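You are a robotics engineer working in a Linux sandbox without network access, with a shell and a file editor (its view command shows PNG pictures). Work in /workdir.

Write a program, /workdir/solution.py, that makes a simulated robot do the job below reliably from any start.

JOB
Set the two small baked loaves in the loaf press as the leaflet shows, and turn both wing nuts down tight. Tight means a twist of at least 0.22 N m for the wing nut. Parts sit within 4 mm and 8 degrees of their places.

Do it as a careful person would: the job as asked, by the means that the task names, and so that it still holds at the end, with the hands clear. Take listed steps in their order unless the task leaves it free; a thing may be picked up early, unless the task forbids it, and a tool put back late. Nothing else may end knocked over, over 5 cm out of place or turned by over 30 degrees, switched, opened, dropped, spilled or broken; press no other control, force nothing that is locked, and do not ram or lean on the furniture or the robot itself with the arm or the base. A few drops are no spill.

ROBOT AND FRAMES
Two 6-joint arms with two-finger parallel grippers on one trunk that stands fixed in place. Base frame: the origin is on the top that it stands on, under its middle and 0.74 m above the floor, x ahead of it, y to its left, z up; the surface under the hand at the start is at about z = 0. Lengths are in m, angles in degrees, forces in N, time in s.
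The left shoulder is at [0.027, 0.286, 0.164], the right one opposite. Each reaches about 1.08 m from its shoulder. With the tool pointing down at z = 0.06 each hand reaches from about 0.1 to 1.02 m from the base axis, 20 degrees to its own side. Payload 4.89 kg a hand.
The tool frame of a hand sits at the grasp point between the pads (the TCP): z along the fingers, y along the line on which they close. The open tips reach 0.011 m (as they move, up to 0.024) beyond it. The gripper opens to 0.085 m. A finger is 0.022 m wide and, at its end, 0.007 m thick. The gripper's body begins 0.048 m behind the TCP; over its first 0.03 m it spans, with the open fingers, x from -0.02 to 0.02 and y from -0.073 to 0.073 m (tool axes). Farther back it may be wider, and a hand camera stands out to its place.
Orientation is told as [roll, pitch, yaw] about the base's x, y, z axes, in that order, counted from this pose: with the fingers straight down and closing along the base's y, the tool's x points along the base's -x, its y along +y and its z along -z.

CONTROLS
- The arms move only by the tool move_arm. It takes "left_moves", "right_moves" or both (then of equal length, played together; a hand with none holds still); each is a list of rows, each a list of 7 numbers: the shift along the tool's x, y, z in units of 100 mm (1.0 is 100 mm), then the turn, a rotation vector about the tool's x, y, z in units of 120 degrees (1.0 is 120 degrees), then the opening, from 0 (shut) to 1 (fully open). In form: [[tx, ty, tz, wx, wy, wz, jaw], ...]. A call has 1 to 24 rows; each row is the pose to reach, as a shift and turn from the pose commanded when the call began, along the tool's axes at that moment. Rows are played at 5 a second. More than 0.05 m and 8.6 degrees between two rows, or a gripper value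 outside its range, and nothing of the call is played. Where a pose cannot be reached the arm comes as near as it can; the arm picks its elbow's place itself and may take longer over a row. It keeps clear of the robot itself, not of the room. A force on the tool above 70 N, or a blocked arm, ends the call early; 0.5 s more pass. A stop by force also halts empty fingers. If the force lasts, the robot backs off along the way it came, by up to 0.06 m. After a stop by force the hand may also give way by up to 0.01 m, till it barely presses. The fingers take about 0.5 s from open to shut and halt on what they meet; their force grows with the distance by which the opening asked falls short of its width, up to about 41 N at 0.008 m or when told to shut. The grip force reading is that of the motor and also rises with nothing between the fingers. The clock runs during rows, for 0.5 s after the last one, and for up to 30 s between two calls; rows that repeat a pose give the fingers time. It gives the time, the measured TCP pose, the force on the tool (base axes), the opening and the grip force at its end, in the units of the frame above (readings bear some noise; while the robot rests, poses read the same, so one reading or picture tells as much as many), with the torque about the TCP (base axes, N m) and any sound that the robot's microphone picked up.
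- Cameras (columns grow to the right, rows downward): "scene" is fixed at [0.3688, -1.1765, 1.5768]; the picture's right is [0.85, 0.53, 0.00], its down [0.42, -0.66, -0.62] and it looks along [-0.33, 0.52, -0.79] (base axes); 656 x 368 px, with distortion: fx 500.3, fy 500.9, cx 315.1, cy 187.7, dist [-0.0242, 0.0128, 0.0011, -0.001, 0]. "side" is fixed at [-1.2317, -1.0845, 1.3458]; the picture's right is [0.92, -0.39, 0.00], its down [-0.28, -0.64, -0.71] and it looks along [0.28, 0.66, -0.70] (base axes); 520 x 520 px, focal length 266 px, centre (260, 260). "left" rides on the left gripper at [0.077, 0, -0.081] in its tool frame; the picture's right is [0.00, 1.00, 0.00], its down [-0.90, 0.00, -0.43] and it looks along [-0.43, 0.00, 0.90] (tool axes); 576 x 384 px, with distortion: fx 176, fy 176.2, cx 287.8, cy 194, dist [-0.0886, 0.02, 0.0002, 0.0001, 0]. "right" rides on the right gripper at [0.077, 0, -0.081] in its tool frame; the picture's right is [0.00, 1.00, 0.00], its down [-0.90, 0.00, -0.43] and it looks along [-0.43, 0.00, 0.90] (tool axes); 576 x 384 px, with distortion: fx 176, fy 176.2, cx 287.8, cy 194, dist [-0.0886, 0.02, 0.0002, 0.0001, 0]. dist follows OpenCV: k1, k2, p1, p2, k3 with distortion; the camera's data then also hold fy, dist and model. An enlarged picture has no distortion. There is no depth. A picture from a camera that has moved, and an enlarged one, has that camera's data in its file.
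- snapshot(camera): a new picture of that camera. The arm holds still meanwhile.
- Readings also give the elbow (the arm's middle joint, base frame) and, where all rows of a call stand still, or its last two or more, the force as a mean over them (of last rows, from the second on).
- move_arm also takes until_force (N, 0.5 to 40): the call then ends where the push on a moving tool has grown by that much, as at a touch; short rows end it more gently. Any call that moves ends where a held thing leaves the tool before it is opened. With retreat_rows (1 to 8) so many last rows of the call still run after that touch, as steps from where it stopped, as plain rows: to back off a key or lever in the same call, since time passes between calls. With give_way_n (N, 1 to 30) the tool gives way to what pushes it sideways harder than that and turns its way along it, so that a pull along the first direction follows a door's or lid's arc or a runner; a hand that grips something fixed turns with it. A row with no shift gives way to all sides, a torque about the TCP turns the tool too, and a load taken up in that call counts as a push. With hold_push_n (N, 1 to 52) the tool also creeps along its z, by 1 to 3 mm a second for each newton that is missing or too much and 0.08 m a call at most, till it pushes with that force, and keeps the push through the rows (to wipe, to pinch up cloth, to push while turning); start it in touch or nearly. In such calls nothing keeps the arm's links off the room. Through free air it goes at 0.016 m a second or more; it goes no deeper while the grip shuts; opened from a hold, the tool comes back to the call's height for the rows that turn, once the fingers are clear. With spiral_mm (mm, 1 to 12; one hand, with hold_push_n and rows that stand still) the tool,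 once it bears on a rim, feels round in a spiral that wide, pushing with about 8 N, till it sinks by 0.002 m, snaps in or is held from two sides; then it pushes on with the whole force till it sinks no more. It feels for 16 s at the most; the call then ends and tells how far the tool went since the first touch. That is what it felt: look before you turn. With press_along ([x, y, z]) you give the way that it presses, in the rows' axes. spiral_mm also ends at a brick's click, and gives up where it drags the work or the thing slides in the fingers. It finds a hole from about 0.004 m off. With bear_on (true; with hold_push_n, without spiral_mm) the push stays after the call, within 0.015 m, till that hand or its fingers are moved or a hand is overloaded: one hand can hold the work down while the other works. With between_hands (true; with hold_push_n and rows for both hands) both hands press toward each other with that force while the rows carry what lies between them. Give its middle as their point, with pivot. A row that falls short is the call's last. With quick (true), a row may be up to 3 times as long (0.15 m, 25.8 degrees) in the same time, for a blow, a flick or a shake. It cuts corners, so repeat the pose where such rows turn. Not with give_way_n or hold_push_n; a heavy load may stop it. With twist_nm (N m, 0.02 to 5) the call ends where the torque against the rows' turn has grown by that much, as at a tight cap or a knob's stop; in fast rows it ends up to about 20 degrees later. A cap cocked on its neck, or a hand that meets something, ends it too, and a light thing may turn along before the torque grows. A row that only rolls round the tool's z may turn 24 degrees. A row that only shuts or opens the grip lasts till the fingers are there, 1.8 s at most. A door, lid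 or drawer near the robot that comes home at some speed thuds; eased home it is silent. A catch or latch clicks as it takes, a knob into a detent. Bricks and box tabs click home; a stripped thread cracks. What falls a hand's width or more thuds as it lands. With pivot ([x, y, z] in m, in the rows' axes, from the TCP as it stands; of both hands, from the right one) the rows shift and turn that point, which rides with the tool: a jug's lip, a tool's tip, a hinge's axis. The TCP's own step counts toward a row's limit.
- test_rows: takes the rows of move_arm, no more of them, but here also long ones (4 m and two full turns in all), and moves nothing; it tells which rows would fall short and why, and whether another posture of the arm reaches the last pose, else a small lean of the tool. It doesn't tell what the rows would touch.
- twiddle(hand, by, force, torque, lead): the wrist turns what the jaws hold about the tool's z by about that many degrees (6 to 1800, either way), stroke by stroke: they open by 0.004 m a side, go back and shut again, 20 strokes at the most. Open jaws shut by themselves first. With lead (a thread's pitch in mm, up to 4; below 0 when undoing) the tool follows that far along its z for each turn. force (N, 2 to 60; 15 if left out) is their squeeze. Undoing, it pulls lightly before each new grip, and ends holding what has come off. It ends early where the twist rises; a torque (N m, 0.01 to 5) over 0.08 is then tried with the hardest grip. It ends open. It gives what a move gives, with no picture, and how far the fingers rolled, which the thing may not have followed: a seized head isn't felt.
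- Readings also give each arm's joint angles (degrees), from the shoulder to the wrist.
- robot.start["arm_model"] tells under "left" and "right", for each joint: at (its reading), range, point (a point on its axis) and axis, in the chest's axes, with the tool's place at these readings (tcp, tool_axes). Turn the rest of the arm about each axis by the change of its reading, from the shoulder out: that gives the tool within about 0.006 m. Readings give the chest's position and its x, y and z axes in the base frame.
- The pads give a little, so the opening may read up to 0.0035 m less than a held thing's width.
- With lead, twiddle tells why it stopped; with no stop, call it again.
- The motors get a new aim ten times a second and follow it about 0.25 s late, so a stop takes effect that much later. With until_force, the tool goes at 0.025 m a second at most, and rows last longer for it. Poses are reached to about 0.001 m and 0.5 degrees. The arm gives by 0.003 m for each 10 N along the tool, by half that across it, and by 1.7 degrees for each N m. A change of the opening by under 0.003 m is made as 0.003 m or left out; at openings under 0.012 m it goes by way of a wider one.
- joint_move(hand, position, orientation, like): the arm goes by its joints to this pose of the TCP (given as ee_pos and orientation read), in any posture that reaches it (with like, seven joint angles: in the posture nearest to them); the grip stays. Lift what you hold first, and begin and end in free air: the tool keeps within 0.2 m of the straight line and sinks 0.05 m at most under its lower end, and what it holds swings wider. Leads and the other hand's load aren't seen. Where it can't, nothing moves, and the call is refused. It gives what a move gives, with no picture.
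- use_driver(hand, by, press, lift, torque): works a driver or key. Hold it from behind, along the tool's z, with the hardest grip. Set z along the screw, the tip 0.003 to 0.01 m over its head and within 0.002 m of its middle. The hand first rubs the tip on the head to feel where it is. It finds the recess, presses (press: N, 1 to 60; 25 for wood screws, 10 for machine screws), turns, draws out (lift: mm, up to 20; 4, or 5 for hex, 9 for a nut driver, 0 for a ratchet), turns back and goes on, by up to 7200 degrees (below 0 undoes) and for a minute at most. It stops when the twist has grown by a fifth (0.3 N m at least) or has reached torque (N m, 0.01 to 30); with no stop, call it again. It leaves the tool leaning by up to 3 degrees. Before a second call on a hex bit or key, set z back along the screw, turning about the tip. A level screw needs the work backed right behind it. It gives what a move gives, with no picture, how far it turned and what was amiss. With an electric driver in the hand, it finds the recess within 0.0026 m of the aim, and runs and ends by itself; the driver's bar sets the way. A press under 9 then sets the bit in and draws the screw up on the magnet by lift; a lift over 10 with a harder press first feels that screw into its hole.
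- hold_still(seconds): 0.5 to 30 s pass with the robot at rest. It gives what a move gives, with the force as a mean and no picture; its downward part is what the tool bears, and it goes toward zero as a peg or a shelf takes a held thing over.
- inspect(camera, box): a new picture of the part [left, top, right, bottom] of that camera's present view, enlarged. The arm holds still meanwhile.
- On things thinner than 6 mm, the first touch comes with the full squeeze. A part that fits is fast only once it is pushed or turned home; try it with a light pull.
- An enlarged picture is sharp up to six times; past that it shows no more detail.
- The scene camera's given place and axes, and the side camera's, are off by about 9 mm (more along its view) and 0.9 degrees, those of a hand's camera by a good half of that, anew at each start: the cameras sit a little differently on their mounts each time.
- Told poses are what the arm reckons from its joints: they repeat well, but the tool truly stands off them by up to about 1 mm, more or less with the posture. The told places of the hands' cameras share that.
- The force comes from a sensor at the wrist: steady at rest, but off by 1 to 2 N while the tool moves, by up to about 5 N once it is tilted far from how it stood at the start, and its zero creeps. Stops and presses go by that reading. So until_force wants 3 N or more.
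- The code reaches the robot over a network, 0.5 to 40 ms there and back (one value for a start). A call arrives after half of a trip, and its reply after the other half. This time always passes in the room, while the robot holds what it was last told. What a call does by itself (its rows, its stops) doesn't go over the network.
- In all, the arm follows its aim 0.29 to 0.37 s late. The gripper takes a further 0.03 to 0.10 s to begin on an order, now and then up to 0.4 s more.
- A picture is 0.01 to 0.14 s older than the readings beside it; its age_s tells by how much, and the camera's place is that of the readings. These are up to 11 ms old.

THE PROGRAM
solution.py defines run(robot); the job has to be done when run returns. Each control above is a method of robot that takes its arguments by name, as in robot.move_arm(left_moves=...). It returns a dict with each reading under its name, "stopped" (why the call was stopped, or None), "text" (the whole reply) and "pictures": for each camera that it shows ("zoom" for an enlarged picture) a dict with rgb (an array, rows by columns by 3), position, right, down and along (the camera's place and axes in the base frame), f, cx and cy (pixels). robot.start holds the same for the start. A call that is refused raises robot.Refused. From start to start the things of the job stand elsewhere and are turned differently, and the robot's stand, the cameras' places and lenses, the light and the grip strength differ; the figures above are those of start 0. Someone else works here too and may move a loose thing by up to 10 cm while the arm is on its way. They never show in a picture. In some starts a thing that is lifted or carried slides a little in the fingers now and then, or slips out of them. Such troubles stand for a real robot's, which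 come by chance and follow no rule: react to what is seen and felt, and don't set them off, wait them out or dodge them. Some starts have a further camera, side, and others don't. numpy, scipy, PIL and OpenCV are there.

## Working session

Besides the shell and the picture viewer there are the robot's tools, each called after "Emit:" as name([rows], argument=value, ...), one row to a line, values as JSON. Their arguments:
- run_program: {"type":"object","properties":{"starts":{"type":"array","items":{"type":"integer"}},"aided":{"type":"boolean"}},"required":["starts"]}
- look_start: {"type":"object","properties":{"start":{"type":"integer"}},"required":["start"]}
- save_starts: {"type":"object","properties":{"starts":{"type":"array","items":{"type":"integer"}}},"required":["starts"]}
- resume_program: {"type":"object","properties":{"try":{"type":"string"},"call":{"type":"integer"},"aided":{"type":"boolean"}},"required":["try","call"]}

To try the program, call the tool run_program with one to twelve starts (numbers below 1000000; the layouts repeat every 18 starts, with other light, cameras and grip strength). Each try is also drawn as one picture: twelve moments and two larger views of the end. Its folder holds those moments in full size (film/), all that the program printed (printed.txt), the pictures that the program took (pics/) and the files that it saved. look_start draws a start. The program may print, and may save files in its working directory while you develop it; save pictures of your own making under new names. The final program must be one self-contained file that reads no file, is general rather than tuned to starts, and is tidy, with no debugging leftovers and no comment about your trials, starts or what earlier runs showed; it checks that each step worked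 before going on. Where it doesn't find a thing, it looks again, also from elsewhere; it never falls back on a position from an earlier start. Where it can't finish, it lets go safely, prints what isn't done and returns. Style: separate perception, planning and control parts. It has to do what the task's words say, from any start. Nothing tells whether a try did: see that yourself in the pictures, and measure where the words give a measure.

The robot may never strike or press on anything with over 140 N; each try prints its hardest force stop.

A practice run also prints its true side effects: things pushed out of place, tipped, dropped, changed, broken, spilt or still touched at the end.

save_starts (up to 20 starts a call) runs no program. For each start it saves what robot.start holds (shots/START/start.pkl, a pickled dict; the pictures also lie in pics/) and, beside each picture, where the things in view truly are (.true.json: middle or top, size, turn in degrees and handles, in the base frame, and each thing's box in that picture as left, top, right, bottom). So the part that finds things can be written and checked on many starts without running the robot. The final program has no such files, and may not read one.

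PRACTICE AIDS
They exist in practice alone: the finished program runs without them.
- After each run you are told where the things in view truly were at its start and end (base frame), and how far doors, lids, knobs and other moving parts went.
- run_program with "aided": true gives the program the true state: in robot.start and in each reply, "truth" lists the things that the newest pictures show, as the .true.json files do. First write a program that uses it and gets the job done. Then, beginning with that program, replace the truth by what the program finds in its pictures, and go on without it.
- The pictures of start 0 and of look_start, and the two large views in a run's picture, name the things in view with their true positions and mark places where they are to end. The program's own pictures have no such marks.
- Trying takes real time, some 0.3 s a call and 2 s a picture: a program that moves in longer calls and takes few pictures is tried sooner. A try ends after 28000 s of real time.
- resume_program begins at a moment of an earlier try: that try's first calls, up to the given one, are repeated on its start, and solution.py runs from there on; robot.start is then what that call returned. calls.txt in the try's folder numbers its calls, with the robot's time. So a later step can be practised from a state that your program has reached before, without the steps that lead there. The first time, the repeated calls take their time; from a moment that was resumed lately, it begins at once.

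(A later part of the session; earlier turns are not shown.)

```bash
cd /workdir && cat src/t_mover.py src/u_surveyor.py src/v_handler.py
```

```text
class Mover:
    """Takes one hand at a time along planned routes, with the other one out of the way."""
    ROUTES_TRIED = 6

    def __init__(self, arms, router):
        self.arms, self.router = arms, router
        self.load = None

    def _routes(self, hand, target):
        load = self.load if self.load and self.load.hand == hand else None
        gap = max(self.arms.gap(hand), self.arms.opening[hand])
        return itertools.islice(self.router.routes(hand, self.arms.aim, target, gap, load), self.ROUTES_TRIED)

    def way(self, hand, target, onward=()):
        """A route to a pose that the robot expects to manage, as it does the poses after it; or None."""
        room = Arms.ROWS_PER_CALL - len(onward)
        return next((path for path in self._routes(hand, target) if self.arms.can_play(hand, thinned(path, room) + list(onward))), None)

    def travel(self, hand, target):
        """Goes to a pose and comes to rest there."""
        path = self.way(hand, target)
        if path is None:
            raise Setback(f"the {hand} hand finds no free way")
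        stopped = self.arms.play(hand, path)
        self.arms.settle(hand)
        if stopped:
            raise Setback(f"the {hand} hand was stopped on its way")

    def park(self, hand):
        if distance(self.arms.aim[hand], PARKED[hand]) > 0.01:
            self.travel(hand, PARKED[hand])

    def rehearses(self, transfer):
        """Whether there are ways for the whole of a transfer."""
        hand, pick, place = transfer.hand, transfer.pick, transfer.place
        self.park(other(hand))
        load = Load(hand, transfer.thing, inverse(transfer.grip.tool), transfer.grip)
        lifted = {**self.arms.aim, hand: moved(pick.tool, Planner.FIRST_LIFT * EZ)}
        carries = itertools.islice(self.router.routes(hand, lifted, place.above, load.grip.width, load), 2)
        return any(self.way(hand, pick.above, [pick.tool, *thinned(carry, 12), place.tool]) for carry in carries)

    def slide(self, hand, offset, step=0.03):
        """Moves the tool straight by an offset."""
        self.arms.go(hand, moved(self.arms.aim[hand], offset), step)

    def feel(self, hand, target, force, step):
        """Moves slowly towards a pose; tells whether it met something on the way."""
        return bool(self.arms.go(hand, target, step, until_force=force))


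def vantage(camera, point, yaw, lean, length):
    """The tool pose that sets a hand's camera at a distance from a point."""
    axes = turn(EZ, yaw) @ turn(EY, lean) @ DOWN
    return moved(axes, point - transform(axes, camera.mount[:3, 3] + length * EZ))


class Surveyor:
    """Moves the hand cameras about to calibrate them and to find things."""
    OVERLOOKS = {"left": ((0.46, 0.23), (0.26, 0.29)), "right": ((0.46, -0.18), (0.26, -0.25))}
    HALVES = {"left": (-0.04, 0.54), "right": (-0.5, 0.1)}
    SIDES = {"left": 1, "right": -1}
    CALIBRATION_SIGHTS = ((90, 10), (20, 30), (-20, -25), (-90, 25))  # yaw and lean
    GOOD_CALIBRATION = 0.5
    HEIGHTS = (0.4, 0.36, 0.43)

    def __init__(self, mover, cameras, scene):
        self.mover, self.cameras, self.scene = mover, cameras, scene
        self.heights = itertools.cycle(self.HEIGHTS)
        self.calibrated = False

    def look(self, hand, points, tiles=1):
        view = self.cameras[hand].look_at(points, tiles)
        if self.scene.leaflet is not None:
            view.add_screen(LEAFLET_SHAPE, self.scene.leaflet)
        return view

    def _look_past_load(self, hand, points):
        view, load = self.look(hand, points, tiles=2), self.mover.load
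        if load and load.hand == hand:
            view.add_screen(load.thing.kind.shape, view.tool @ load.in_hand)
        return view

    def overlook(self):
        """For each hand, views of its half of the table, from another height than the last time."""
        views, height = {}, next(self.heights)
        for hand, spots in self.OVERLOOKS.items():
            corners = np.array([(x, y, 0.02) for x in Scene.REGION[:2] for y in self.HALVES[hand]])
            views[hand] = []
            for x, y in spots:
                self.mover.travel(hand, shift(x, y, height) @ turn(EZ, -90 * self.SIDES[hand]) @ DOWN)
                views[hand].append(self._look_past_load(hand, corners))
            self.mover.park(hand)
        return views

    def survey(self):
        """Finds the board, calibrates both cameras on the bar, and then finds all the parts."""
        self.scene.leaflet = None
        by_hand = self.overlook()
        views = by_hand["left"] + by_hand["right"]
        for hand in HANDS:
            self.cameras[hand].green = board_hue(by_hand[hand])
            for view in by_hand[hand]:
                view.green = self.cameras[hand].green
        self._find_furniture(views)
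        bar = self._finder(views, Scene.REGION).rough_pose(BAR)
        if bar is None:
            raise Setback("the bar is not in sight")
        for hand in HANDS:
            self._calibrate(hand, bar, by_hand[hand])
        self._find_furniture(views)
        for view in views:
            view.add_screen(LEAFLET_SHAPE, self.scene.leaflet)
        self._find_lost(self.scene.things, views, Scene.REGION)
        self.scene.pegs = [PEG_SOLID.at(shift(*washer.middle[:2])) for washer in self.scene.of_kind(WASHER) if not washer.lost]
        self.calibrated = True

    def _find_furniture(self, views):
        board = find_board(views, Scene.REGION)
        if board is None:
            raise Setback("the board is not in sight")
        self.scene.board, self.scene.leaflet = board, find_leaflet(views, board)

    def _finder(self, views, region):
        for view in views:
            view.blockers = []
        return Finder(views, self.scene.ground(), region, self.scene.bodies())

    def _find_lost(self, things, views, region):
        for kind in KINDS:
            wanted = [thing for thing in things if thing.kind is kind and thing.lost and (kind is BASE or not thing.placed)]
            for T in self._finder(views, region).find(kind, len(wanted)):
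                nearest = min((thing for thing in wanted if thing.lost), key=lambda thing: thing.pose is not None and distance(thing.pose, T))
                self.scene.record(nearest, T)

    def _calibrate(self, hand, bar, overlooks):
        camera, middle = self.cameras[hand], transform(bar, BAR.middle)
        around = transform(bar, block(310, 90, 0, 14))
        self.mover.park(other(hand))
        views = []
        for yaw, lean in self.CALIBRATION_SIGHTS:
            self.stand_over(hand, middle, self.SIDES[hand] * yaw, lean, 0.26)
            views.append(self.look(hand, around))
        hold, best = belief([0.01, 0.01, 0.1 * MM], [0.05, 0.05, 3]), (None, 0.0)
        for offset in [0 * EX] + [7 * MM * sign * axis for axis in (EX, EY, EZ) for sign in (-1, 1)]:
            found = calibrated_mount(camera.told_mount, moved(camera.told_mount, offset), views + overlooks, BAR.shape, bar, hold)
            best = max(best, found, key=lambda entry: entry[1])
        if best[1] < self.GOOD_CALIBRATION:
            raise Setback(f"the {hand} camera's views do not agree")
        camera.mount = best[0]
        for view in overlooks:
            view.remount(camera.mount)

    def stand_over(self, hand, point, yaw, lean, length):
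        """Brings a camera as near to a wanted vantage as the room allows."""
        reach = self.mover.router.reach(hand, floor=self.scene.unknown_height())
        for swerve, share, extra in itertools.product((0, 30, -30, 180), (1, 0.6, 0), (0, 0.02, 0.04, 0.07)):
            T = vantage(self.cameras[hand], point, yaw + swerve, share * lean, length + extra)
            if reach.check(T[None], self.mover.arms.opening[hand])[1][0] > 8 * MM and self.mover.way(hand, T):
                return self.mover.travel(hand, T)
        raise Setback("there is no room to look from")

    def search(self, thing):
        """Looks for a lost part: round where it was last seen, and then over the whole table."""
        if thing.pose is not None:
            place, reach = thing.middle, 0.12 + thing.kind.radius
            hand = HANDS[bool(place[1] < self.scene.board[1, 3])]
            region = (place[0] - reach, place[0] + reach, place[1] - reach, place[1] + reach)
            corners = np.array([(x, y, 0.02) for x in region[:2] for y in region[2:]])
            middle = np.array([np.clip(place[0], 0.27, 0.45), np.clip(place[1], -0.3, 0.33), 0.02])
            self.mover.park(other(hand))
            views = []
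            for yaw, lean in ((-90 * self.SIDES[hand], 10), (0, -12)):
                self.stand_over(hand, middle, yaw, lean, 0.33)
                views.append(self._look_past_load(hand, corners))
            self._find_lost([thing], views, region)
        if thing.lost:
            self.refresh()
        if thing.lost:
            raise Setback(f"a {thing.kind.name} is not to be found")

    def refresh(self):
        """Looks over the whole table and finds all the loose parts anew."""
        for hand in HANDS:
            self.mover.park(hand)
        views = sum(self.overlook().values(), [])
        held = self.mover.load and self.mover.load.thing
        loose = [thing for thing in self.scene.things if thing is not held and not thing.placed]
        for thing in loose:
            self.scene.lose(thing)
        self._find_lost([self.scene.base] + loose, views, Scene.REGION)


def around(kind, T, border):
    """Corners of a box that holds a part and a border round it."""
    low, high = kind.shape.corners.min(0) - border, kind.shape.corners.max(0) + border
    return transform(T, np.array(list(itertools.product(*zip(low, high)))))


class Handler:
    """Takes parts up and sets them into their seats, one at a time."""

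    def __init__(self, mover, surveyor, planner):
        self.mover, self.surveyor, self.planner = mover, surveyor, planner
        self.arms, self.scene = mover.arms, planner.scene
        self.hand = None  # the one that worked last

    def lose(self, thing, why):
        self.scene.lose(thing)
        raise Setback(f"a {thing.kind.name} {why}")

    def refit(self, thing, earlier=()):
        """Takes a close look at a resting part and corrects its pose."""
        view = self.surveyor.look(self.hand, around(thing.kind, thing.pose, 10 * MM))
        hold = thing.resting_belief()
        fit = self.scene.fitted(thing, [view], thing.pose, 4 * MM, hold)
        if fit.score < thing.kind.least_score:
            self.lose(thing, "is not where it was")
        thing.pose = self.scene.fitted(thing, [view, *earlier], fit.pose, 1.5 * MM, hold).pose if earlier else fit.pose
        return view

    def pick(self, transfer):
        hand, thing, grip, stance = transfer.hand, transfer.thing, transfer.grip, transfer.pick
        self.hand, thing.pose = hand, thing.pose @ stance.variant

        def tool(height=0.0):
            return moved(self.planner.as_gripped(thing.kind, thing.pose, grip) @ grip.tool, height * stance.up)

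        self.mover.park(other(hand))
        self.arms.opening[hand] = stance.opening
        self.mover.travel(hand, stance.above)
        above = self.refit(thing)
        if distance(tool(), stance.tool) > 5 * MM or turn_between(tool(), stance.tool) > 8:
            raise Setback(f"a {thing.kind.name} lies otherwise than was planned for")
        self.arms.go(hand, tool(Planner.PICK_RISE - 0.01))
        if self.mover.feel(hand, tool(1.5 * MM), 6, 5 * MM) and distance(self.arms.aim[hand], tool()) > 4.5 * MM:
            raise Setback(f"the fingers met something on the way to a {thing.kind.name}")
        self.arms.settle(hand)
        self.refit(thing, [above])
        self._shut(grip, tool(0.0 if grip.fallen is None else -MM))
        self.mover.load = Load(hand, thing, inverse(tool()) @ thing.pose, grip, transfer)
        self._check_hold()
        self.mover.slide(hand, Planner.FIRST_LIFT * EZ, 0.01)
        self._check_hold()

    def _shut(self, grip, tool):
        """Closes on a soft part just enough to hold it, and on anything else at first gently and then hard."""
        hand = self.hand
        self.arms.go(hand, tool @ shift(z=finger_reach(grip.width) - finger_reach(grip.width + grip.give)))
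        if grip.give:
            self.arms.opening[hand] = grip.width
            self.arms.play(hand, [tool] * 3)
        else:
            for opening in (grip.width + 2 * MM, grip.width - 3 * MM, 0.0):
                self.arms.set_jaws(hand, opening)

    def _check_hold(self):
        """Makes sure that the jaws are still on the part, and moves its record along with the hand."""
        load = self.mover.load
        thing = load.thing
        thing.pose = self.arms.pose(load.hand) @ load.in_hand
        if load.grip.give:
            view = self.surveyor.look(load.hand, around(thing.kind, thing.pose, 8 * MM))
            held = top_likeness(thing.kind, thing.pose, view) > 0.35
        else:
            held = abs(self.arms.gap(load.hand) - load.grip.width + MM) < 4.5 * MM
        if not held:
            self.mover.load = None
            self.lose(thing, "is not between the fingers")

    def _measure_hold(self, view):
        """Corrects the held part's pose in the hand, also if it has slid."""
        load, tool = self.mover.load, view.tool
        thing, guess = load.thing, tool @ load.in_hand
        fit = self.scene.fitted(thing, [view], guess, 2.5 * MM, belief([1.5 * MM, 0.4 * MM, 0.5 * MM], [1.5, 2, 1.5], tool))
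        loose = belief([5 * MM, 0.4 * MM, 5 * MM], [2, 8, 2], tool)
        for x, z in ((0, 0), (0, 5), (0, 10), (5, 2), (-5, 2)):
            slid = self.scene.fitted(thing, [view], moved(guess, tool[:3, :3] @ [x * MM, 0, z * MM]), 5 * MM, loose)
            if slid.score > fit.score + 0.06:
                fit = slid
        if fit.score < thing.kind.least_score:
            raise Setback(f"a {thing.kind.name} is not seen to be held rightly")
        thing.pose, load.in_hand = fit.pose, inverse(tool) @ fit.pose

    def measure_base(self):
        """Makes sure in a wide view that the base is still there, and corrects its pose."""
        base = self.scene.base
        view = self.surveyor.look(self.hand, around(BASE, base.pose, 10 * MM), tiles=2)
        fit = self.scene.fitted(base, [view], base.pose, 3 * MM, belief([1.5 * MM, 1.5 * MM, 0.15 * MM], [0.1, 0.1, 0.5]))
        if fit.score < BASE.least_score:
            self.lose(base, "is not where it was")
        self.scene.record(base, fit.pose)

    def measure_host(self, seat, view):
        """Corrects the pose of the part that carries a seat, if a close view shows enough of it."""
        play = (0.6 * MM, 0.1) if seat.host is self.scene.base else (1.2 * MM, 0.5)
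        fit = self.scene.fitted(seat.host, [view], seat.host.pose, 2.5 * MM, belief([play[0], play[0], 0.15 * MM], [0.1, 0.1, play[1]]))
        if fit.score > seat.host.kind.least_score:
            self.scene.record(seat.host, fit.pose)

    def _true_grip(self, seat, planned):
        load = self.mover.load
        return replace(planned, tool=inverse(unspun(load.in_hand, inverse(planned.tool)) if seat.any_turn else load.in_hand))

    def place(self, seat, planned, stance):
        """Brings the held part over a seat, lowers it in and lets it go."""
        hand, thing, grip = self.hand, self.mover.load.thing, planned

        def tool(height, aside=(0, 0)):
            return seat.pose @ shift(*aside, height) @ stance.variant @ grip.tool

        try:
            self.mover.travel(hand, stance.above)
        finally:
            self._check_hold()
        if seat.host is not None:
            self.measure_base()
        for hover in (Planner.PLACE_RISE, 12 * MM if grip.give else 6 * MM):
            if hover < Planner.PLACE_RISE:
                self.arms.go(hand, tool(seat.entry + hover), 0.01)
                self.arms.settle(hand)
                self._check_hold()
            target = around(thing.kind, seat.pose @ stance.variant, 12 * MM)
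            view = self.surveyor.look(hand, np.vstack([target, around(thing.kind, thing.pose, 8 * MM)]))
            if not seat.rough and not grip.give:
                self._measure_hold(view)
            if seat.host is not None:
                self.measure_host(seat, view)
            grip = self._true_grip(seat, planned)
        self.arms.go(hand, tool(seat.entry + hover))
        self._check_hold()
        release = seat.release_height(grip)
        self._insert(seat, tool, release, stance.up)
        self.arms.set_jaws(hand, grip.opening(Planner.RELEASE_SPARE))
        self.mover.load = None
        sunk = min(0.0, (seat.pose @ stance.variant - thing.pose)[:3, 3] @ stance.up)
        thing.pose = thing.kind.landed(moved(thing.pose, sunk * stance.up))
        self.mover.slide(hand, (seat.entry - release + Planner.PLACE_RISE + 0.02) * stance.up, 0.015)
        self.arms.settle(hand)
        if seat.host is not None and not self.finds_seated(seat, thing):
            self.lose(thing, "is not seen in its place")

    def _insert(self, seat, tool, release, up):
        """Lowers the held part to its height of release, feeling round for the way in where it is blocked."""
        hand = self.hand

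        def height():
            return (self.arms.pose(hand) - tool(0))[:3, 3] @ up

        goal = release - 1.5 * MM * seat.firm
        for aside in [(0, 0)] + [way[:2] for size in (2.4, 4.5) for way in ring(size, 0, sides=6)]:
            if any(aside):
                self.arms.go(hand, tool(height() + 2.5 * MM, aside))
                self._check_hold()
            self.mover.feel(hand, tool(goal, aside), 4, 2 * MM)
            self._check_hold()
            if seat.host is None or height() < release + 2 * MM:
                return
        raise Setback(f"a {seat.kind.name} does not go into its place")

    def finds_seated(self, seat, thing):
        """Looks whether a part sits in a seat, and books it there if it does."""
        kind = thing.kind
        upright = [T for T in seat.pose @ kind.symmetries if T[2, 2] > 0]
        seated = unspun(seat.pose, thing.pose) if seat.any_turn else min(upright, key=lambda T: turn_between(T, thing.pose))
        view = self.surveyor.look(self.hand, around(kind, seated, 15 * MM))
        fit = self.scene.fitted(thing, [view], seated, 3 * MM, belief([1.2 * MM, 1.2 * MM, 0.4 * MM], [0.7, 0.7, 3]))
        if fit.score > kind.least_score and top_likeness(kind, fit.pose, view) > 0.4:
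            self.scene.record(thing, fit.pose)
            thing.placed, seat.thing = True, thing
        return thing.placed

    def look_into(self, seat, thing):
        """Goes to see whether a part that was lost near a seat has ended in it."""
        place = seat.pose[:3, 3] + seat.entry * EZ
        self.hand = HANDS[bool(place[1] < 0)]
        self.mover.park(other(self.hand))
        self.surveyor.stand_over(self.hand, place, heading(seat.pose[:3, 1] * np.sign(seat.pose[0, 1])), 10, 0.17)
        self.measure_base()
        return self.finds_seated(seat, thing)

    def unload(self):
        """Tries once more to bring the held part to the seat that it was taken for, or else puts it down."""
        load = self.mover.load
        self.hand, transfer, load.transfer = load.hand, load.transfer, None
        self.mover.park(other(load.hand))
        grip = replace(load.grip, tool=inverse(load.in_hand))
        seats = [transfer.seat] if transfer and transfer.seat.host is not None else []
        reach = self.mover.router.reach(load.hand, [load.thing])
        for seat in itertools.chain(seats, self.planner.dumps(load.thing)):
            stance = self.planner.leaving(reach, seat, grip)
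            if stance and self.mover.way(load.hand, stance.above, [stance.tool]):
                return self.place(seat, grip, stance)
        raise Setback(f"there is no room to put a {load.thing.kind.name} down")

    def withdraw(self):
        """Frees the working hand after a setback."""
        hand = self.hand
        if hand is None:
            return
        if self.mover.load is None and self.arms.opening[hand] < self.arms.gap(hand) + MM:
            self.arms.set_jaws(hand, self.arms.gap(hand) + 0.012)
        if self.arms.aim[hand][2, 3] < 0.2:
            self.mover.slide(hand, 0.045 * EZ)
        self.arms.settle(hand)
        if self.mover.load:
            self._check_hold()
```

```bash
cd /workdir && cat src/w_screwing.py src/x_job.py; cat dev/trace.py dev/dumpfind.py dev/mock.py dev/build.py dev/dv.py dev/sb.py dev/pics.py
```

```text
class Screwing:
    """Turns a wing nut down its stud in half turns, and then tight."""
    PITCH = 1.25 * MM
    DROP = 7 * MM                 # from the first thread down to the washer
    OPENING = 54 * MM
    SEATED, TIGHT = 0.12, 0.55    # N m; the second is well over what the job asks, and does not yet drag the base
    MOST_STROKES, FORK_SWEEP = 16, 87

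    def __init__(self, handler, seat):
        self.handler, self.mover, self.arms = handler, handler.mover, handler.arms
        self.seat, self.nut = seat, seat.thing
        self.seated = self.tight = False

    @property
    def axis(self):
        """The frame of the nut when it is down."""
        return self.seat.pose @ shift(z=-self.DROP)

    @property
    def height(self):
        return (inverse(self.axis) @ self.nut.pose)[2, 3]

    @property
    def yaw(self):
        return heading((inverse(self.axis) @ self.nut.pose)[:3, 0])

    def step(self):
        if self.seated:
            self._tighten()
        else:
            self._run_down()

    def _tool(self, grip, yaw):
        return self.axis @ shift(z=max(self.height, 0.0)) @ turn(EZ, yaw) @ grip.tool

    def _wings_near(self, yaw):
        return yaw + (self.yaw - yaw + 90) % 180 - 90

    def _look(self):
        """Corrects the places of the base and of the nut on its stud."""
        view = self.handler.surveyor.look(self.handler.hand, around(NUT, self.nut.pose, 25 * MM))
        self.handler.measure_host(self.seat, view)
        hold = belief([0.7 * MM, 0.7 * MM, 2 * MM], [1, 1, 15])
        guesses = [self.axis @ shift(z=self.height + rise) @ turn(EZ, self.yaw + yaw) for rise in (0, 3 * MM) for yaw in range(0, 180, 20)]
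        fit = max((self.handler.scene.fitted(self.nut, [view], guess, 3 * MM, hold) for guess in guesses), key=lambda fit: fit.score)
        if fit.score < NUT.least_score:
            raise Setback("a wing nut is not seen on its stud")
        self.nut.pose = fit.pose

    def _stand_at_wings(self, grip, opening, yaws, sweep):
        """Brings open fingers down round the nut. Returns the yaws of the tool and of the end of its free turn."""
        frame = self.axis @ shift(z=max(self.height, 0.0))
        for hand, first in self.handler.planner.turnings(frame, grip, opening, yaws, sweep)[:12]:
            self.mover.park(other(hand))
            self.handler.hand, self.arms.opening[hand] = hand, opening
            yaw = self._wings_near(first - 89)
            above = moved(self._tool(grip, yaw), 0.035 * EZ)
            if self.mover.way(hand, above, [self._tool(grip, a) for a in [yaw, *np.linspace(first, first - sweep, 4)]]):
                break
        else:
            raise Setback("no hand has room to turn a wing nut")
        self.mover.travel(hand, above)
        self.handler.measure_base()
        self._look()
        if abs(self._wings_near(yaw) - yaw) > 15:
            raise Setback("a wing nut stands otherwise than was planned for")
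        yaw = self._wings_near(yaw)
        self.arms.go(hand, moved(self._tool(grip, yaw), 0.025 * EZ))
        if self.mover.feel(hand, self._tool(grip, yaw), 6, 5 * MM):
            raise Setback("the fingers met something on the way to a wing nut")
        return yaw, first - sweep

    def _turn(self, grip, first, last, step, **options):
        yaws = np.linspace(first, last, int(np.ceil(abs(last - first) / step)) + 2)[1:]
        return self.arms.play(self.handler.hand, [self._tool(grip, yaw) for yaw in yaws], **options)

    def _leave(self):
        self.mover.slide(self.handler.hand, 0.035 * EZ)
        self.arms.settle(self.handler.hand)
        self._look()

    def _run_down(self):
        """Turns the nut by its wing tips until it meets the washer. The first strokes press it onto the thread."""
        yaw, last = self._stand_at_wings(SCREWING_GRIP, self.OPENING, range(0, 360, 15), 180)
        hand, pressed = self.handler.hand, 2 * (self.height > self.DROP - 2.5 * MM)
        for stroke in range(self.MOST_STROKES):
            self.arms.set_jaws(hand, 0.0)
            if abs(self.arms.gap(hand) - SCREWING_GRIP.width) > 4 * MM:
                raise Setback("a wing nut is not between the fingers")
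            options = {"hold_push_n": 5} if stroke < pressed else {"twist_nm": self.SEATED}
            stopped = self._turn(SCREWING_GRIP, yaw, last, 8, **options)
            lower = max(self.height - self.PITCH * (yaw - last) / 360, 0.0)
            wings = heading((inverse(self.axis) @ self.arms.pose(hand) @ inverse(SCREWING_GRIP.tool))[:3, 0])
            self.nut.pose = self.axis @ shift(z=lower) @ turn(EZ, wings)
            self.arms.set_jaws(hand, self.OPENING)
            if stopped:
                break
            yaw = last + 180
            self._turn(SCREWING_GRIP, wings, yaw, 8)
        self._leave()
        self.seated = bool(stopped) and self.height < 2 * MM
        if not self.seated:
            raise Setback("a wing nut does not come down on its washer")

    def _tighten(self):
        """Turns the nut on in small steps, with its wings between the fingers as in a fork, until it is tight."""
        yaw, last = self._stand_at_wings(FORK_GRIP, FORK_GRIP.width, (self.yaw, self.yaw + 180), self.FORK_SWEEP)
        hand = self.handler.hand
        self.arms.rest()
        zero, twist = self.arms.torque(hand)[2], 0.0
        for step in itertools.chain([24], itertools.repeat(3)):
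            if twist >= self.TIGHT or yaw - step < last or self._turn(FORK_GRIP, yaw, yaw - step, 6):
                break
            yaw, twist = yaw - step, self.arms.torque(hand)[2] - zero
        self._turn(FORK_GRIP, yaw, yaw + 18, 6)
        self._leave()
        self.tight = twist >= self.TIGHT and self.height < 2 * MM
        if not self.tight:
            self.seated = twist > self.SEATED
            raise Setback("a wing nut is not yet tight")


# ======================================================================================
# The job
# ======================================================================================

class Unfinished(Exception):
    """A step of the job cannot be done."""


class Job:
    ROUNDS = 18

    def __init__(self, robot):
        start = robot.start
        chest = pose(np.array(start["chest axes"]).T, start["chest position"])
        kinematics = {hand: Kinematics(start["arm_model"][hand], chest) for hand in HANDS}
        self.arms = Arms(robot)
        self.scene = Scene([arm.points[0] for arm in kinematics.values()])
        self.planner = Planner(Router(kinematics, self.scene))
        self.mover = Mover(self.arms, self.planner.router)
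        self.surveyor = Surveyor(self.mover, {hand: HandCamera(self.arms, hand) for hand in HANDS}, self.scene)
        self.handler = Handler(self.mover, self.surveyor, self.planner)
        self.doubts = collections.Counter()
        self.seats = {}

    def persist(self, step, done):
        """Repeats a step until it is done, and sets things in order after each setback."""
        setbacks, shaken, reason = 0, False, "it gets no further"
        for _ in range(self.ROUNDS):
            try:
                if shaken:
                    self._recover(look_round=setbacks % 3 == 0)
                    shaken = False
                if not done():
                    step()
            except Setback as setback:
                setbacks, shaken, reason = setbacks + 1, True, setback
                print(f"Setback: {setback}.")
            if done() and not shaken:
                return
        raise Unfinished(reason)

    def _recover(self, look_round):
        self.handler.withdraw()
        if self.surveyor.calibrated:
            if look_round:
                self.surveyor.refresh()
            if self.scene.base.lost:
                self.surveyor.search(self.scene.base)
            if self.mover.load:
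                self.handler.unload()

    def carry_out(self, transfers):
        """Carries out the first of the transfers for which there are ways. Tells whether there was one."""
        transfer = next(filter(self.mover.rehearses, transfers), None)
        if transfer:
            self.doubts[transfer.thing, transfer.hand, id(transfer.grip)] += 1
            self.handler.pick(transfer)
            self.handler.place(transfer.seat, transfer.grip, transfer.place)
        return transfer is not None

    def _steady_base(self):
        base = self.scene.base
        if base.lost:
            self.surveyor.search(base)
        if not self.planner.base_is_steady(base) and self.carry_out(itertools.islice(self.planner.steadyings(base), Planner.CHOICES)):
            self.handler.refit(base)
        base.placed = True

    def _fill_one(self, seats):
        empty = [seat for seat in seats if seat.thing is None]
        loose = [thing for thing in self.scene.of_kind(empty[0].kind) if not thing.placed]
        for thing in loose:
            if thing.lost:
                near = [seat for seat in empty if thing.pose is not None and np.hypot(*(seat.pose[:3, 3] - thing.middle)[:2]) < 0.04]
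                if any(self.handler.look_into(seat, thing) for seat in near):
                    return
                self.surveyor.search(thing)

        def cost(transfer):
            doubts = self.doubts[transfer.thing, transfer.hand, id(transfer.grip)]
            return transfer.cost + 0.5 * doubts + 0.2 * (transfer.hand != self.handler.hand)

        if not self.carry_out(self.planner.choices(loose, empty, cost)):
            raise Setback(f"no hand can take a {loose[0].kind.name} where it lies")

    def fill(self, seats):
        """Puts a part into each of the seats."""
        self.seats[seats[0].kind.name] = seats
        self.persist(lambda: self._fill_one(seats), lambda: all(seat.thing for seat in seats))

    def placed(self, kind):
        return [seat.thing for seat in self.seats[kind.name]]

    def fasten(self):
        """Runs both nuts down before either is tightened, so that the bar comes down evenly."""
        nuts = [Screwing(self.handler, seat) for seat in self.seats[NUT.name]]
        for nut in nuts:
            self.persist(nut.step, lambda: nut.seated)
        for nut in nuts:
            self.persist(nut.step, lambda: nut.tight)

    def steps(self):
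        """The leaflet's steps in their order, each with its name."""
        base, sides = self.scene.base, (-1, 1)
        return [
            ("finding the parts", lambda: self.persist(self.surveyor.survey, lambda: self.surveyor.calibrated)),
            ("setting the base level", lambda: self.persist(self._steady_base, lambda: base.placed)),
            ("the moulds", lambda: self.fill([mould_seat(base, side) for side in sides])),
            ("the loaves", lambda: self.fill([loaf_seat(mould) for mould in self.placed(MOULD)])),
            ("the pressing plates", lambda: self.fill([plate_seat(mould) for mould in self.placed(MOULD)])),
            ("the spacers", lambda: self.fill([spacer_seat(plate) for plate in self.placed(PLATE)])),
            ("the bar", lambda: self.fill([bar_seat(base)])),
            ("the washers", lambda: self.fill([washer_seat(base, side) for side in sides])),
            ("the wing nuts", lambda: self.fill([nut_seat(base, side) for side in sides])),
            ("tightening the wing nuts", self.fasten),
        ]

    def _empty_hand(self):
        if self.mover.load:
            self.mover.load.transfer = None
            self.handler.unload()

    def clear_hands(self):
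        """Puts down whatever is held, and takes both hands up out of the way."""
        for step in (self.handler.withdraw, self._empty_hand, *(functools.partial(self.mover.park, hand) for hand in HANDS)):
            try:
                step()
            except Setback as setback:
                print(f"While clearing the hands: {setback}.")


def run(robot):
    job = Job(robot)
    steps = job.steps()
    try:
        while steps:
            steps[0][1]()
            steps.pop(0)
        print("The loaves are in the press, and both wing nuts are tight.")
    except Unfinished as reason:
        print(f"Not done, because {reason}: {', '.join(name for name, _ in steps)}.")
    job.clear_hands()
import time,sys,pickle,traceback
_R=[None]; _LOG=open('notes.txt','w')
def note(*a,loud=False):
    t=_R[0].last.get('t',0) if _R[0] else 0
    line=f"{t:5.0f} #{_R[0].n} "+' '.join(str(x) for x in a); _LOG.write(line+'\n'); _LOG.flush()
np.set_printoptions(precision=1,suppress=True,linewidth=200)
NAMES={'base':'base','bar':'bar','mould':'mould','plate':'plate','loaf':'baked loaf','spacer':'spacer','washer':'washer','wing nut':'nut'}
def true_err(kind,T):
    tr=[t for t in _R[0].truth if NAMES[kind.name] in t['name'] and 'leaflet' not in t['name']]
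    if not tr: return '-'
    m=transform(T,kind.middle); c=min(tr,key=lambda t:np.linalg.norm(m-t['centre']))
    tilt=angle(T[:3,2],EZ); tilt=min(tilt,180-tilt) if kind.flips else tilt
    return f"err{(m-c['centre'])*1e3} yaw{(heading(T[:3,0])-c['yaw']+90)%180-90 if kind.turns==2 else 0:.1f} tilt{tilt:.1f}/{c['tilt']}"
def wrap(cls,name,before=None,after=None):
    f=getattr(cls,name)
    def g(self,*a,**k):
        if before: before(self,*a,**k)
        r=f(self,*a,**k)
        if after: after(self,r,*a,**k)
        return r
    setattr(cls,name,g)
_FITS=open('fits.pkl','wb')
def _fitted(s,r,thing,views,guess,reach,hold):
    who=sys._getframe(2).f_code.co_name; v=views[0]
    pickle.dump(dict(n=_R[0].n-1,who=who,kind=thing.kind.name,guess=guess,pose=r.pose,score=r.score,seen=r.seen,reach=reach,hold=hold,cam=v.camera,tool=v.tool,f=v.f,centre=v.centre,green=v.green,nviews=len(views),things=[(t.kind.name,t.pose,t is thing) for t in s.known()],leaflet=s.leaflet,board=s.board),_FITS); _FITS.flush()
    if not(who=='_measure_hold' and reach>3*MM) and who!='<genexpr>': note('  fit',who,thing.kind.name,f'{r.score:.2f} seen{r.seen:.2f} d',difference(r.pose,guess)*np.r_[[1e3]*3,[57.3]*3],true_err(thing.kind,r.pose))
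wrap(Scene,'fitted',after=_fitted)
wrap(Handler,'pick',before=lambda s,t:note('PICK',t.thing.kind.name,t.hand,t.thing.middle*1e3,f'cost {t.grip.cost:.1f}+{t.pick.cost:.1f}+{t.place.cost:.1f} tilt {angle(t.pick.tool[:3,2],-EZ):.0f}/{angle(t.place.tool[:3,2],-EZ):.0f}','STAGE'*(t.seat.host is None)),
     after=lambda s,r,t:note('  held gap',round(s.arms.gap(s.hand)*1e3,1),'N',s.arms.squeeze(s.hand),'F',s.arms.force(s.hand)))
wrap(Handler,'_measure_hold',before=lambda s,v:setattr(s,'_b',s.mover.load.in_hand),after=lambda s,r,v:note('  in hand d',difference(s.mover.load.in_hand,s._b)*np.r_[[1e3]*3,[57.3]*3]))
wrap(Handler,'unload',before=lambda s:note('UNLOAD'))
_tl=top_likeness
def top_likeness(*a):
    r=_tl(*a); note(f'  likeness {r:.2f}'); return r
wrap(Mover,'feel',before=lambda s,h,*a:setattr(s,'_f',s.arms.force(h)),after=lambda s,r,h,T,*a:note('  feel',r,'left',(s.arms.pose(h)-T)[:3,3]*1e3,'dF',s.arms.force(h)-s._f))
wrap(Mover,'rehearses',after=lambda s,r,t:r or note('  rehearsal fails',t.thing.kind.name,t.hand,round(t.cost,1)))
wrap(Arms,'can_play',after=lambda s,r,h,p:r or note('  cannot play',_R[0].text[:150]))
wrap(Surveyor,'search',before=lambda s,t:note('SEARCH',t.kind.name,None if t.pose is None else t.middle*1e3),after=lambda s,r,t:note('  found',t.middle*1e3,true_err(t.kind,t.pose)))
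wrap(Surveyor,'refresh',before=lambda s:note('REFRESH'),after=lambda s,r:note('  lost',[t.kind.name for t in s.scene.things if t.lost]))
wrap(Surveyor,'survey',after=lambda s,r:note('SURVEYED',[t.kind.name for t in s.scene.things if t.lost],[(s.cameras[h].mount-s.cameras[h].told_mount)[:3,3]*1e3 for h in HANDS]))
wrap(Screwing,'_look',after=lambda s,r:note('  nut height',round(s.height*1e3,1),'yaw',round(s.yaw),true_err(NUT,s.nut.pose)))
wrap(Screwing,'_turn',after=lambda s,r,g,a,b,step,**k:step<20 and note('  turn',round(a),round(b),k or '',(r or '')[-30:],'tw',s.arms.torque(s.handler.hand)[2],'F',s.arms.force(s.handler.hand),'h',round(s.height*1e3,1),'gap',round(s.arms.gap(s.handler.hand)*1e3,1)))
_print=print
def print(*a):
    _print(*a)
    if a and not str(a[0]).startswith(' '): note('>>>',*a)
_run=run
def run(robot):
    t0=time.time(); _R[0]=robot=Recorder(robot)
    try: _run(robot)
    except Exception: traceback.print_exc(file=_LOG); _print(traceback.format_exc(limit=-1,chain=False)[-300:])
    note('END real',round(time.time()-t0))
def _dump_find(s,things,views,region):
    import pickle
    V=[dict(png=cv2.imencode('.png',v.rgb)[1].tobytes(),f=v.f,centre=v.centre,tool=v.tool,camera=v.camera,filled=np.packbits(v.filled),green=v.green,
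            screens=[(dict(sh.__dict__),T) for sh,T in v.screens]) for v in views]
    sc=s.scene; who=sys._getframe(2).f_code.co_name
    with open(_FINDS[0],'ab') as f:
        pickle.dump(dict(n=_R[0].n,who=who,views=V,region=region,board=sc.board,leaflet=sc.leaflet,pegs=[p.frame for p in sc.pegs],
            things=[(t.kind.name,t.pose,t.lost,t.placed,t in things) for t in sc.things],truths=list(_R[0].truths)[-(16 if who!='search' else 8) if who!='survey' else 0:]),f)
_FINDS=['finds.pkl']
wrap(Surveyor,'_find_lost',before=_dump_find)
"""mock.py STARTS: runs the job's logic and planning on a kinematic stand-in (no pictures)"""
exec(open('/workdir/dev/sv.py').read())
import pickle,sys,traceback
SC=pickle.load(open('/workdir/dev/scenes.pkl','rb')); KN={k.name:k for k in KINDS}
class Mock:
    Refused=KeyboardInterrupt
    def __init__(s,n):
        s.start=pickle.load(open(f'/workdir/shots/{n%18}/start.pkl','rb')); s.r={k:v for k,v in s.start.items() if k!='pictures'}; s.r['stopped']=None; s.r['text']=''; s.rows=0; s.calls=0
        s.T={h:pose(rpy2R(s.r[h+'_orientation']),s.r[h+'_ee_pos']) for h in HANDS}; s.width=0; s.tw=0
    def test_rows(s,**k):
        assert all(len(v)<=24 for v in k.values()); return {'text':'every row is in reach'}
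    def move_arm(s,**k):
        s.calls+=1; s.r['stopped']=None
        for h in HANDS:
            R=k.get(h+'_moves')
            if R:
                assert 1<=len(R)<=24; R=np.array(R); s.rows+=len(R); prev=np.eye(4)
                for r in R:
                    T=pose(spin(np.radians(r[3:6]*120)),r[:3]*.1); d=(inverse(prev)@T); roll=angle(d[:3,2],EZ)<.3 and distance(T,prev)<.003
                    assert distance(T,prev)<=0.05 and turn_between(T,prev)<=(24 if roll else 8.6),(distance(T,prev),turn_between(T,prev)); prev=T
                s.T[h]=s.T[h]@T; s.r[h+'_ee_pos']=s.T[h][:3,3].tolist(); s.r[h+'_orientation']=Rotation.from_matrix(s.T[h][:3,:3]@R0).as_euler('xyz',degrees=True).tolist()
                s.r[h+'_finger_gap']=max(R[-1,6]*.085,s.width if R[-1,6]==0 else 0); s.r[h+'_grip_force']=3
                if 'twist_nm' in k:
                    s.tw+=1
                    if s.tw%12==0: s.r['stopped']='the torque grew'
                s.r[h+'_ft_torque']=[0,0,s.r[h+'_ft_torque'][2]+.05]
        return dict(s.r)
    def hold_still(s,seconds): s.calls+=1; return dict(s.r)
def mock_job(n,scene=None):
    m=Mock(n); job=Job(m); S=scene or SC[n]
    class V:
        def __init__(s,h): s.tool=job.arms.pose(h)
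        def add_screen(s,*a): pass
    job.surveyor.look=lambda h,*a,**k:V(h)
    job.scene.fitted=lambda thing,views,guess,reach,hold:Fit(guess,0.7,1)
    def survey():
        job.surveyor.overlook(); job.scene.board,job.scene.leaflet=S['board'],S['leaf']
        bar=[T for k,T in S['things'] if k=='bar'][0]
        for h in HANDS:
            job.mover.park(other(h))
            for yaw,lean in job.surveyor.CALIBRATION_SIGHTS: job.surveyor.stand_over(h,bar[:3,3],job.surveyor.SIDES[h]*yaw,lean,.26)
        for k,T in S['things']: job.scene.record([t for t in job.scene.of_kind(KN[k]) if t.lost][0],T)
        job.surveyor.calibrated=True; job.scene.pegs=[PEG_SOLID.at(shift(*w.middle[:2])) for w in job.scene.of_kind(WASHER)]
    job.surveyor.survey=survey; job.surveyor.refresh=lambda:None; job.ROUNDS=6; globals()['top_likeness']=lambda *a:1
    pick=job.handler.pick; job.line=''
    def p(t):
        m.width=t.grip.width; job.line+=f' {t.thing.kind.name[:3]}:{t.hand[0]}'+(f'({t.cost:.1f},{angle(t.pick.tool[:3,2],-EZ):.0f}/{angle(t.place.tool[:3,2],-EZ):.0f})' if t.cost>1.2 else '')+('*' if t.seat.host is None else '')
        if t.thing.kind is BASE: job.line+=f'[{difference(t.seat.pose@t.place.variant,t.thing.pose)[:2].round(3)} {min(turn_between(t.seat.pose@v,t.thing.pose) for v in t.seat.variants):.0f}]'
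        pick(t)
    job.handler.pick=p
    return m,job
if 'mock' in sys.argv[0]:
  for n in map(int,sys.argv[1:]):
    m,job=mock_job(n); t0=time.time()
    try:
        for name,step in job.steps(): step()
        job.clear_hands()
    except Unfinished as e: print('   UNFINISHED',name,e)
    except Exception: traceback.print_exc(limit=-3)
    print(n,job.line,'| rows',m.rows,'calls',m.calls,'cpu',round(time.time()-t0),flush=True)
"""build.py [extra.py ...]: solution.py = src/* (+ recorder and extras for dev)"""
import glob,sys,re
s=''.join(open(f).read() for f in sorted(glob.glob('/workdir/src/[a-z]_*.py')))
s=re.sub(r'\n{4,}','\n\n\n',s)
if len(sys.argv)>1:
    s+='\n\n'+open('/workdir/dev/rec.py').read()
    for f in sys.argv[1:]: s+='\n\n'+open(f).read()
open('/workdir/solution.py','w').write(s); compile(s,'solution.py','exec'); print(s.count('\n'),'lines')
import sys; sys.path.insert(0,'/workdir/dev')
import glob
for _f in sorted(glob.glob('/workdir/src/[a-z]_*.py')): exec(compile(open(_f).read(),_f,'exec'))
from logs import *
np.set_printoptions(precision=4,suppress=True,linewidth=200)
R0=np.diag([-1.,1,-1])
def rpy2R(o): return Rotation.from_euler('xyz',o,degrees=True).as_matrix()@R0
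def told(p):
    u,_,v=np.linalg.svd(np.array([p['right'],p['down'],p['along']]).T); return pose(u@v,p['position'])
def shots(L):
    prev=L[0]['reply']; out=[]
    for e in L:
        if 'left_ee_pos' in e['reply']: prev=e['reply']
        if e['name']=='inspect':
            p=pic(e); h=e['kw']['camera']
            out.append(dict(n=e['n'],tag=e['tag'],hand=h,pic=p,told=told(p),ee=pose(rpy2R(prev[h+'_orientation']),prev[h+'_ee_pos']) if h in('left','right') else None,gap=prev.get(h+'_finger_gap'),truth=e['reply'].get('truth'),box=e['kw']['box']))
    return out
def draw(view,items,scale=1,crop=None):
    im=cv2.resize(view.rgb,None,fx=scale,fy=scale,interpolation=cv2.INTER_CUBIC)
    for k,(shape,T) in enumerate(items):
        P=transform(T,shape.outline(transform(inverse(T),view.eye))[0]); P=P[view.sees(P)]
        for u in (view.project(P)[0]+0.5)*scale-0.5: cv2.circle(im,tuple(np.round(u*16).astype(int)),12,[(255,0,0),(0,0,255),(255,0,255)][k%3],-1,cv2.LINE_AA,4)
    return im
def ortho(view,T,ext,res=0.1e-3,grid=5):
    """rectify onto plane z=0 of frame T; ext in mm (x0,x1,y0,y1); y up"""
    xs=np.arange(ext[0]*1e-3,ext[1]*1e-3,res); ys=np.arange(ext[3]*1e-3,ext[2]*1e-3,-res)
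    X,Y=np.meshgrid(xs,ys); im=sample(view.rgb,view.project(transform(T,np.stack([X,Y,0*X],-1)))[0])
    if grid:
        for x in range(int(np.ceil(ext[0]/grid))*grid,int(ext[1])+1,grid):
            for y in range(int(np.ceil(ext[2]/grid))*grid,int(ext[3])+1,grid):
                u,v=int(round((x-ext[0])*1e-3/res)),int(round((ext[3]-y)*1e-3/res)); cv2.drawMarker(im,(u,v),(255,0,0),0,5)
                if y==int(np.ceil(ext[2]/grid))*grid: cv2.putText(im,str(x),(u-8,im.shape[0]-4),0,0.35,(255,255,0),1,cv2.LINE_AA)
                if x==int(np.ceil(ext[0]/grid))*grid: cv2.putText(im,str(y),(1,v+4),0,0.35,(255,255,0),1,cv2.LINE_AA)
    return im
_t=np.radians(25.5)
MOUNT0=pose(np.array([[0,1,0],[-np.cos(_t),0,-np.sin(_t)],[-np.sin(_t),0,np.cos(_t)]]).T,[0.077,0,-0.081])
def camof(s,c,mode='ee'):
    C=s['told']
    if mode=='ee': C=pose(C[:3,:3]@MOUNT0[:3,:3].T,s['ee'][:3,3])@MOUNT0
    return C@nudged(np.eye(4),c)
def viewof(s,c,mode='ee',off=-0.5):
    return View(s['pic']['rgb'],s['pic']['f'],(s['pic']['cx']+off,s['pic']['cy']+off),camof(s,c,mode),np.eye(4))
def adjust(items,c,free_cam=True,mode='ee',widths=(2,1,.6,.4,.3,.3),off=-0.5,fscale=False):
    """items: dict(make,dims,free,T,hold(6 sigmas),shots)"""
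    from scipy.spatial import cKDTree
    c=c.copy(); extra=np.zeros(3)
    for width in widths:
        n=9+sum(6+len(i['free']) for i in items); N=np.zeros((n,n)); b=np.zeros(n); k=9; res=[]
        N[:6,:6]+=np.eye(6)*(1 if free_cam else 1e18); N[6:9,6:9]+=np.eye(3)*(1e-3 if fscale else 1e18)
        for it in items:
            sh=it['make'](**it['dims']); pert=[it['make'](**{**it['dims'],f:it['dims'][f]+0.02}) for f in it['free']]; T=it['T']; m_=6+len(pert); rr=[]
            for s in it['shots']:
                v=viewof(s,c,mode,off); v.centre=v.centre+extra[:2]; v.f*=1+extra[2]; v.blockers=it.get('block',lambda s:[])(s)
                m=EdgeMatch(v,sh,T,(2.5*width+.5)*MM)
                if not m.count: continue
                P,g,w,way,sc=m.pull(T,width*MM); C=v.camera; J=np.zeros((len(g),n))
                J[:,:6]=np.c_[-way@C[:3,:3],-np.cross(P-C[:3,3],way)@C[:3,:3]]
                J[:,6:8]=m.normals*m.scale[:,None]; J[:,8]=((m.pixels-v.centre)*m.normals).sum(1)*m.scale
                J[:,k:k+6]=np.c_[way,np.cross(P-T[:3,3],way)]
                for j,ps in enumerate(pert):
                    Q=ps.outline(transform(inverse(T),v.eye))[0]; d,ix=cKDTree(Q).query(m.local)
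                    D=(Q[ix]-m.local)/0.02; D[d>0.1e-3]=0; J[:,k+6+j]=((D@T[:3,:3].T)*way).sum(1)
                N+=J.T*w@J*1e7; b+=J.T*w@g*1e7; rr.append(sc.mean())
            res.append(np.round(rr,2))
            N[k:k+6,k:k+6]+=np.diag(1/np.square(it.get('hold',[.01,.01,.01,1e-6,1e-6,.1]))); N[k+6:k+m_,k+6:k+m_]+=np.eye(m_-6)*1; k+=m_
        x=np.linalg.solve(N,b); c+=x[:6]; extra+=x[6:9]; k=9
        for it in items:
            it['T']=nudged(it['T'],x[k:k+6])
            for j,f in enumerate(it['free']): it['dims'][f]+=float(x[k+6+j])
            k+=6+len(it['free'])
    print('cam',c[:3]*1e3,np.degrees(c[3:]),extra)
    for it,r in zip(items,res): print(it['make'].__name__,it['T'][:3,3]*1e3,round(heading(it['T'][:3,0]),2),{k:round(v,2) for k,v in it['dims'].items()},r)
    return c
"""sb.py RUN [before] [after]: the notes round each setback"""
import sys,re
L=[l.rstrip()[:170] for l in open(f'/workdir/runs/{sys.argv[1]}/notes.txt') if 'cannot play' not in l]
b=int(sys.argv[2]) if len(sys.argv)>2 else 3; a=int(sys.argv[3]) if len(sys.argv)>3 else 0; most=int(sys.argv[4]) if len(sys.argv)>4 else 6
idx=[i for i,l in enumerate(L) if 'Setback' in l][:most]; show=set()
for i in idx:
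    show|=set(range(max(0,i-b),min(len(L),i+a+1))); p=[j for j in range(i) if 'PICK' in L[j]]; show|=set(p[-1:])
for i in sorted(show): print(L[i])
"""pics.py RUNDIR n1 n2 ...: sheet of the zoom pictures at these calls (or range a-b), with last fits drawn"""
import sys; sys.path.insert(0,'/workdir/dev')
from logs import *
exec(open('/workdir/solution.py').read().split('class Recorder')[0])
import pickle
run=sys.argv[1]; L=load(f'/workdir/runs/{run}/log.pkl'); want=[]
draw='-n' not in sys.argv
for a in sys.argv[2:]:
    if a=='-n': continue
    want+=list(range(int(a.split('-')[0]),int(a.split('-')[-1])+1))
F=[]; f=open(f'/workdir/runs/{run}/fits.pkl','rb')
while True:
    try: F.append(pickle.load(f))
    except Exception: break
KN={k.name:k for k in KINDS}; ims=[];lab=[]
for n in want:
    if n<len(L) and 'zoom' in L[n]['reply'].get('pictures',{}):
        im=pic(L[n])['rgb'].copy(); im=cv2.resize(im,None,fx=1,fy=1); best={}
        for q in F:
            if q['n']==n and (q['kind'] not in best or q['score']>best[q['kind']]['score']+0.06): best[q['kind']]=q
        for q in best.values() if draw else ():
            v=View(im,q['f'],q['centre'],np.eye(4),q['cam']); P,_=KN[q['kind']].shape.outline(transform(inverse(q['pose']),v.eye))
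            for p in v.project(transform(q['pose'],P))[0]: cv2.circle(im,(int(p[0]*8),int(p[1]*8)),6,(255,0,255),-1,cv2.LINE_AA,3)
        ims.append(im); lab.append(f"{n} "+' '.join(f"{q['kind']} {q['score']:.2f}" for q in best.values()))
sheet(ims,'/tmp/s.png',cols=3 if len(ims)>4 else 2,size=(528,352) if len(ims)>4 else (720,480),labels=lab)
```

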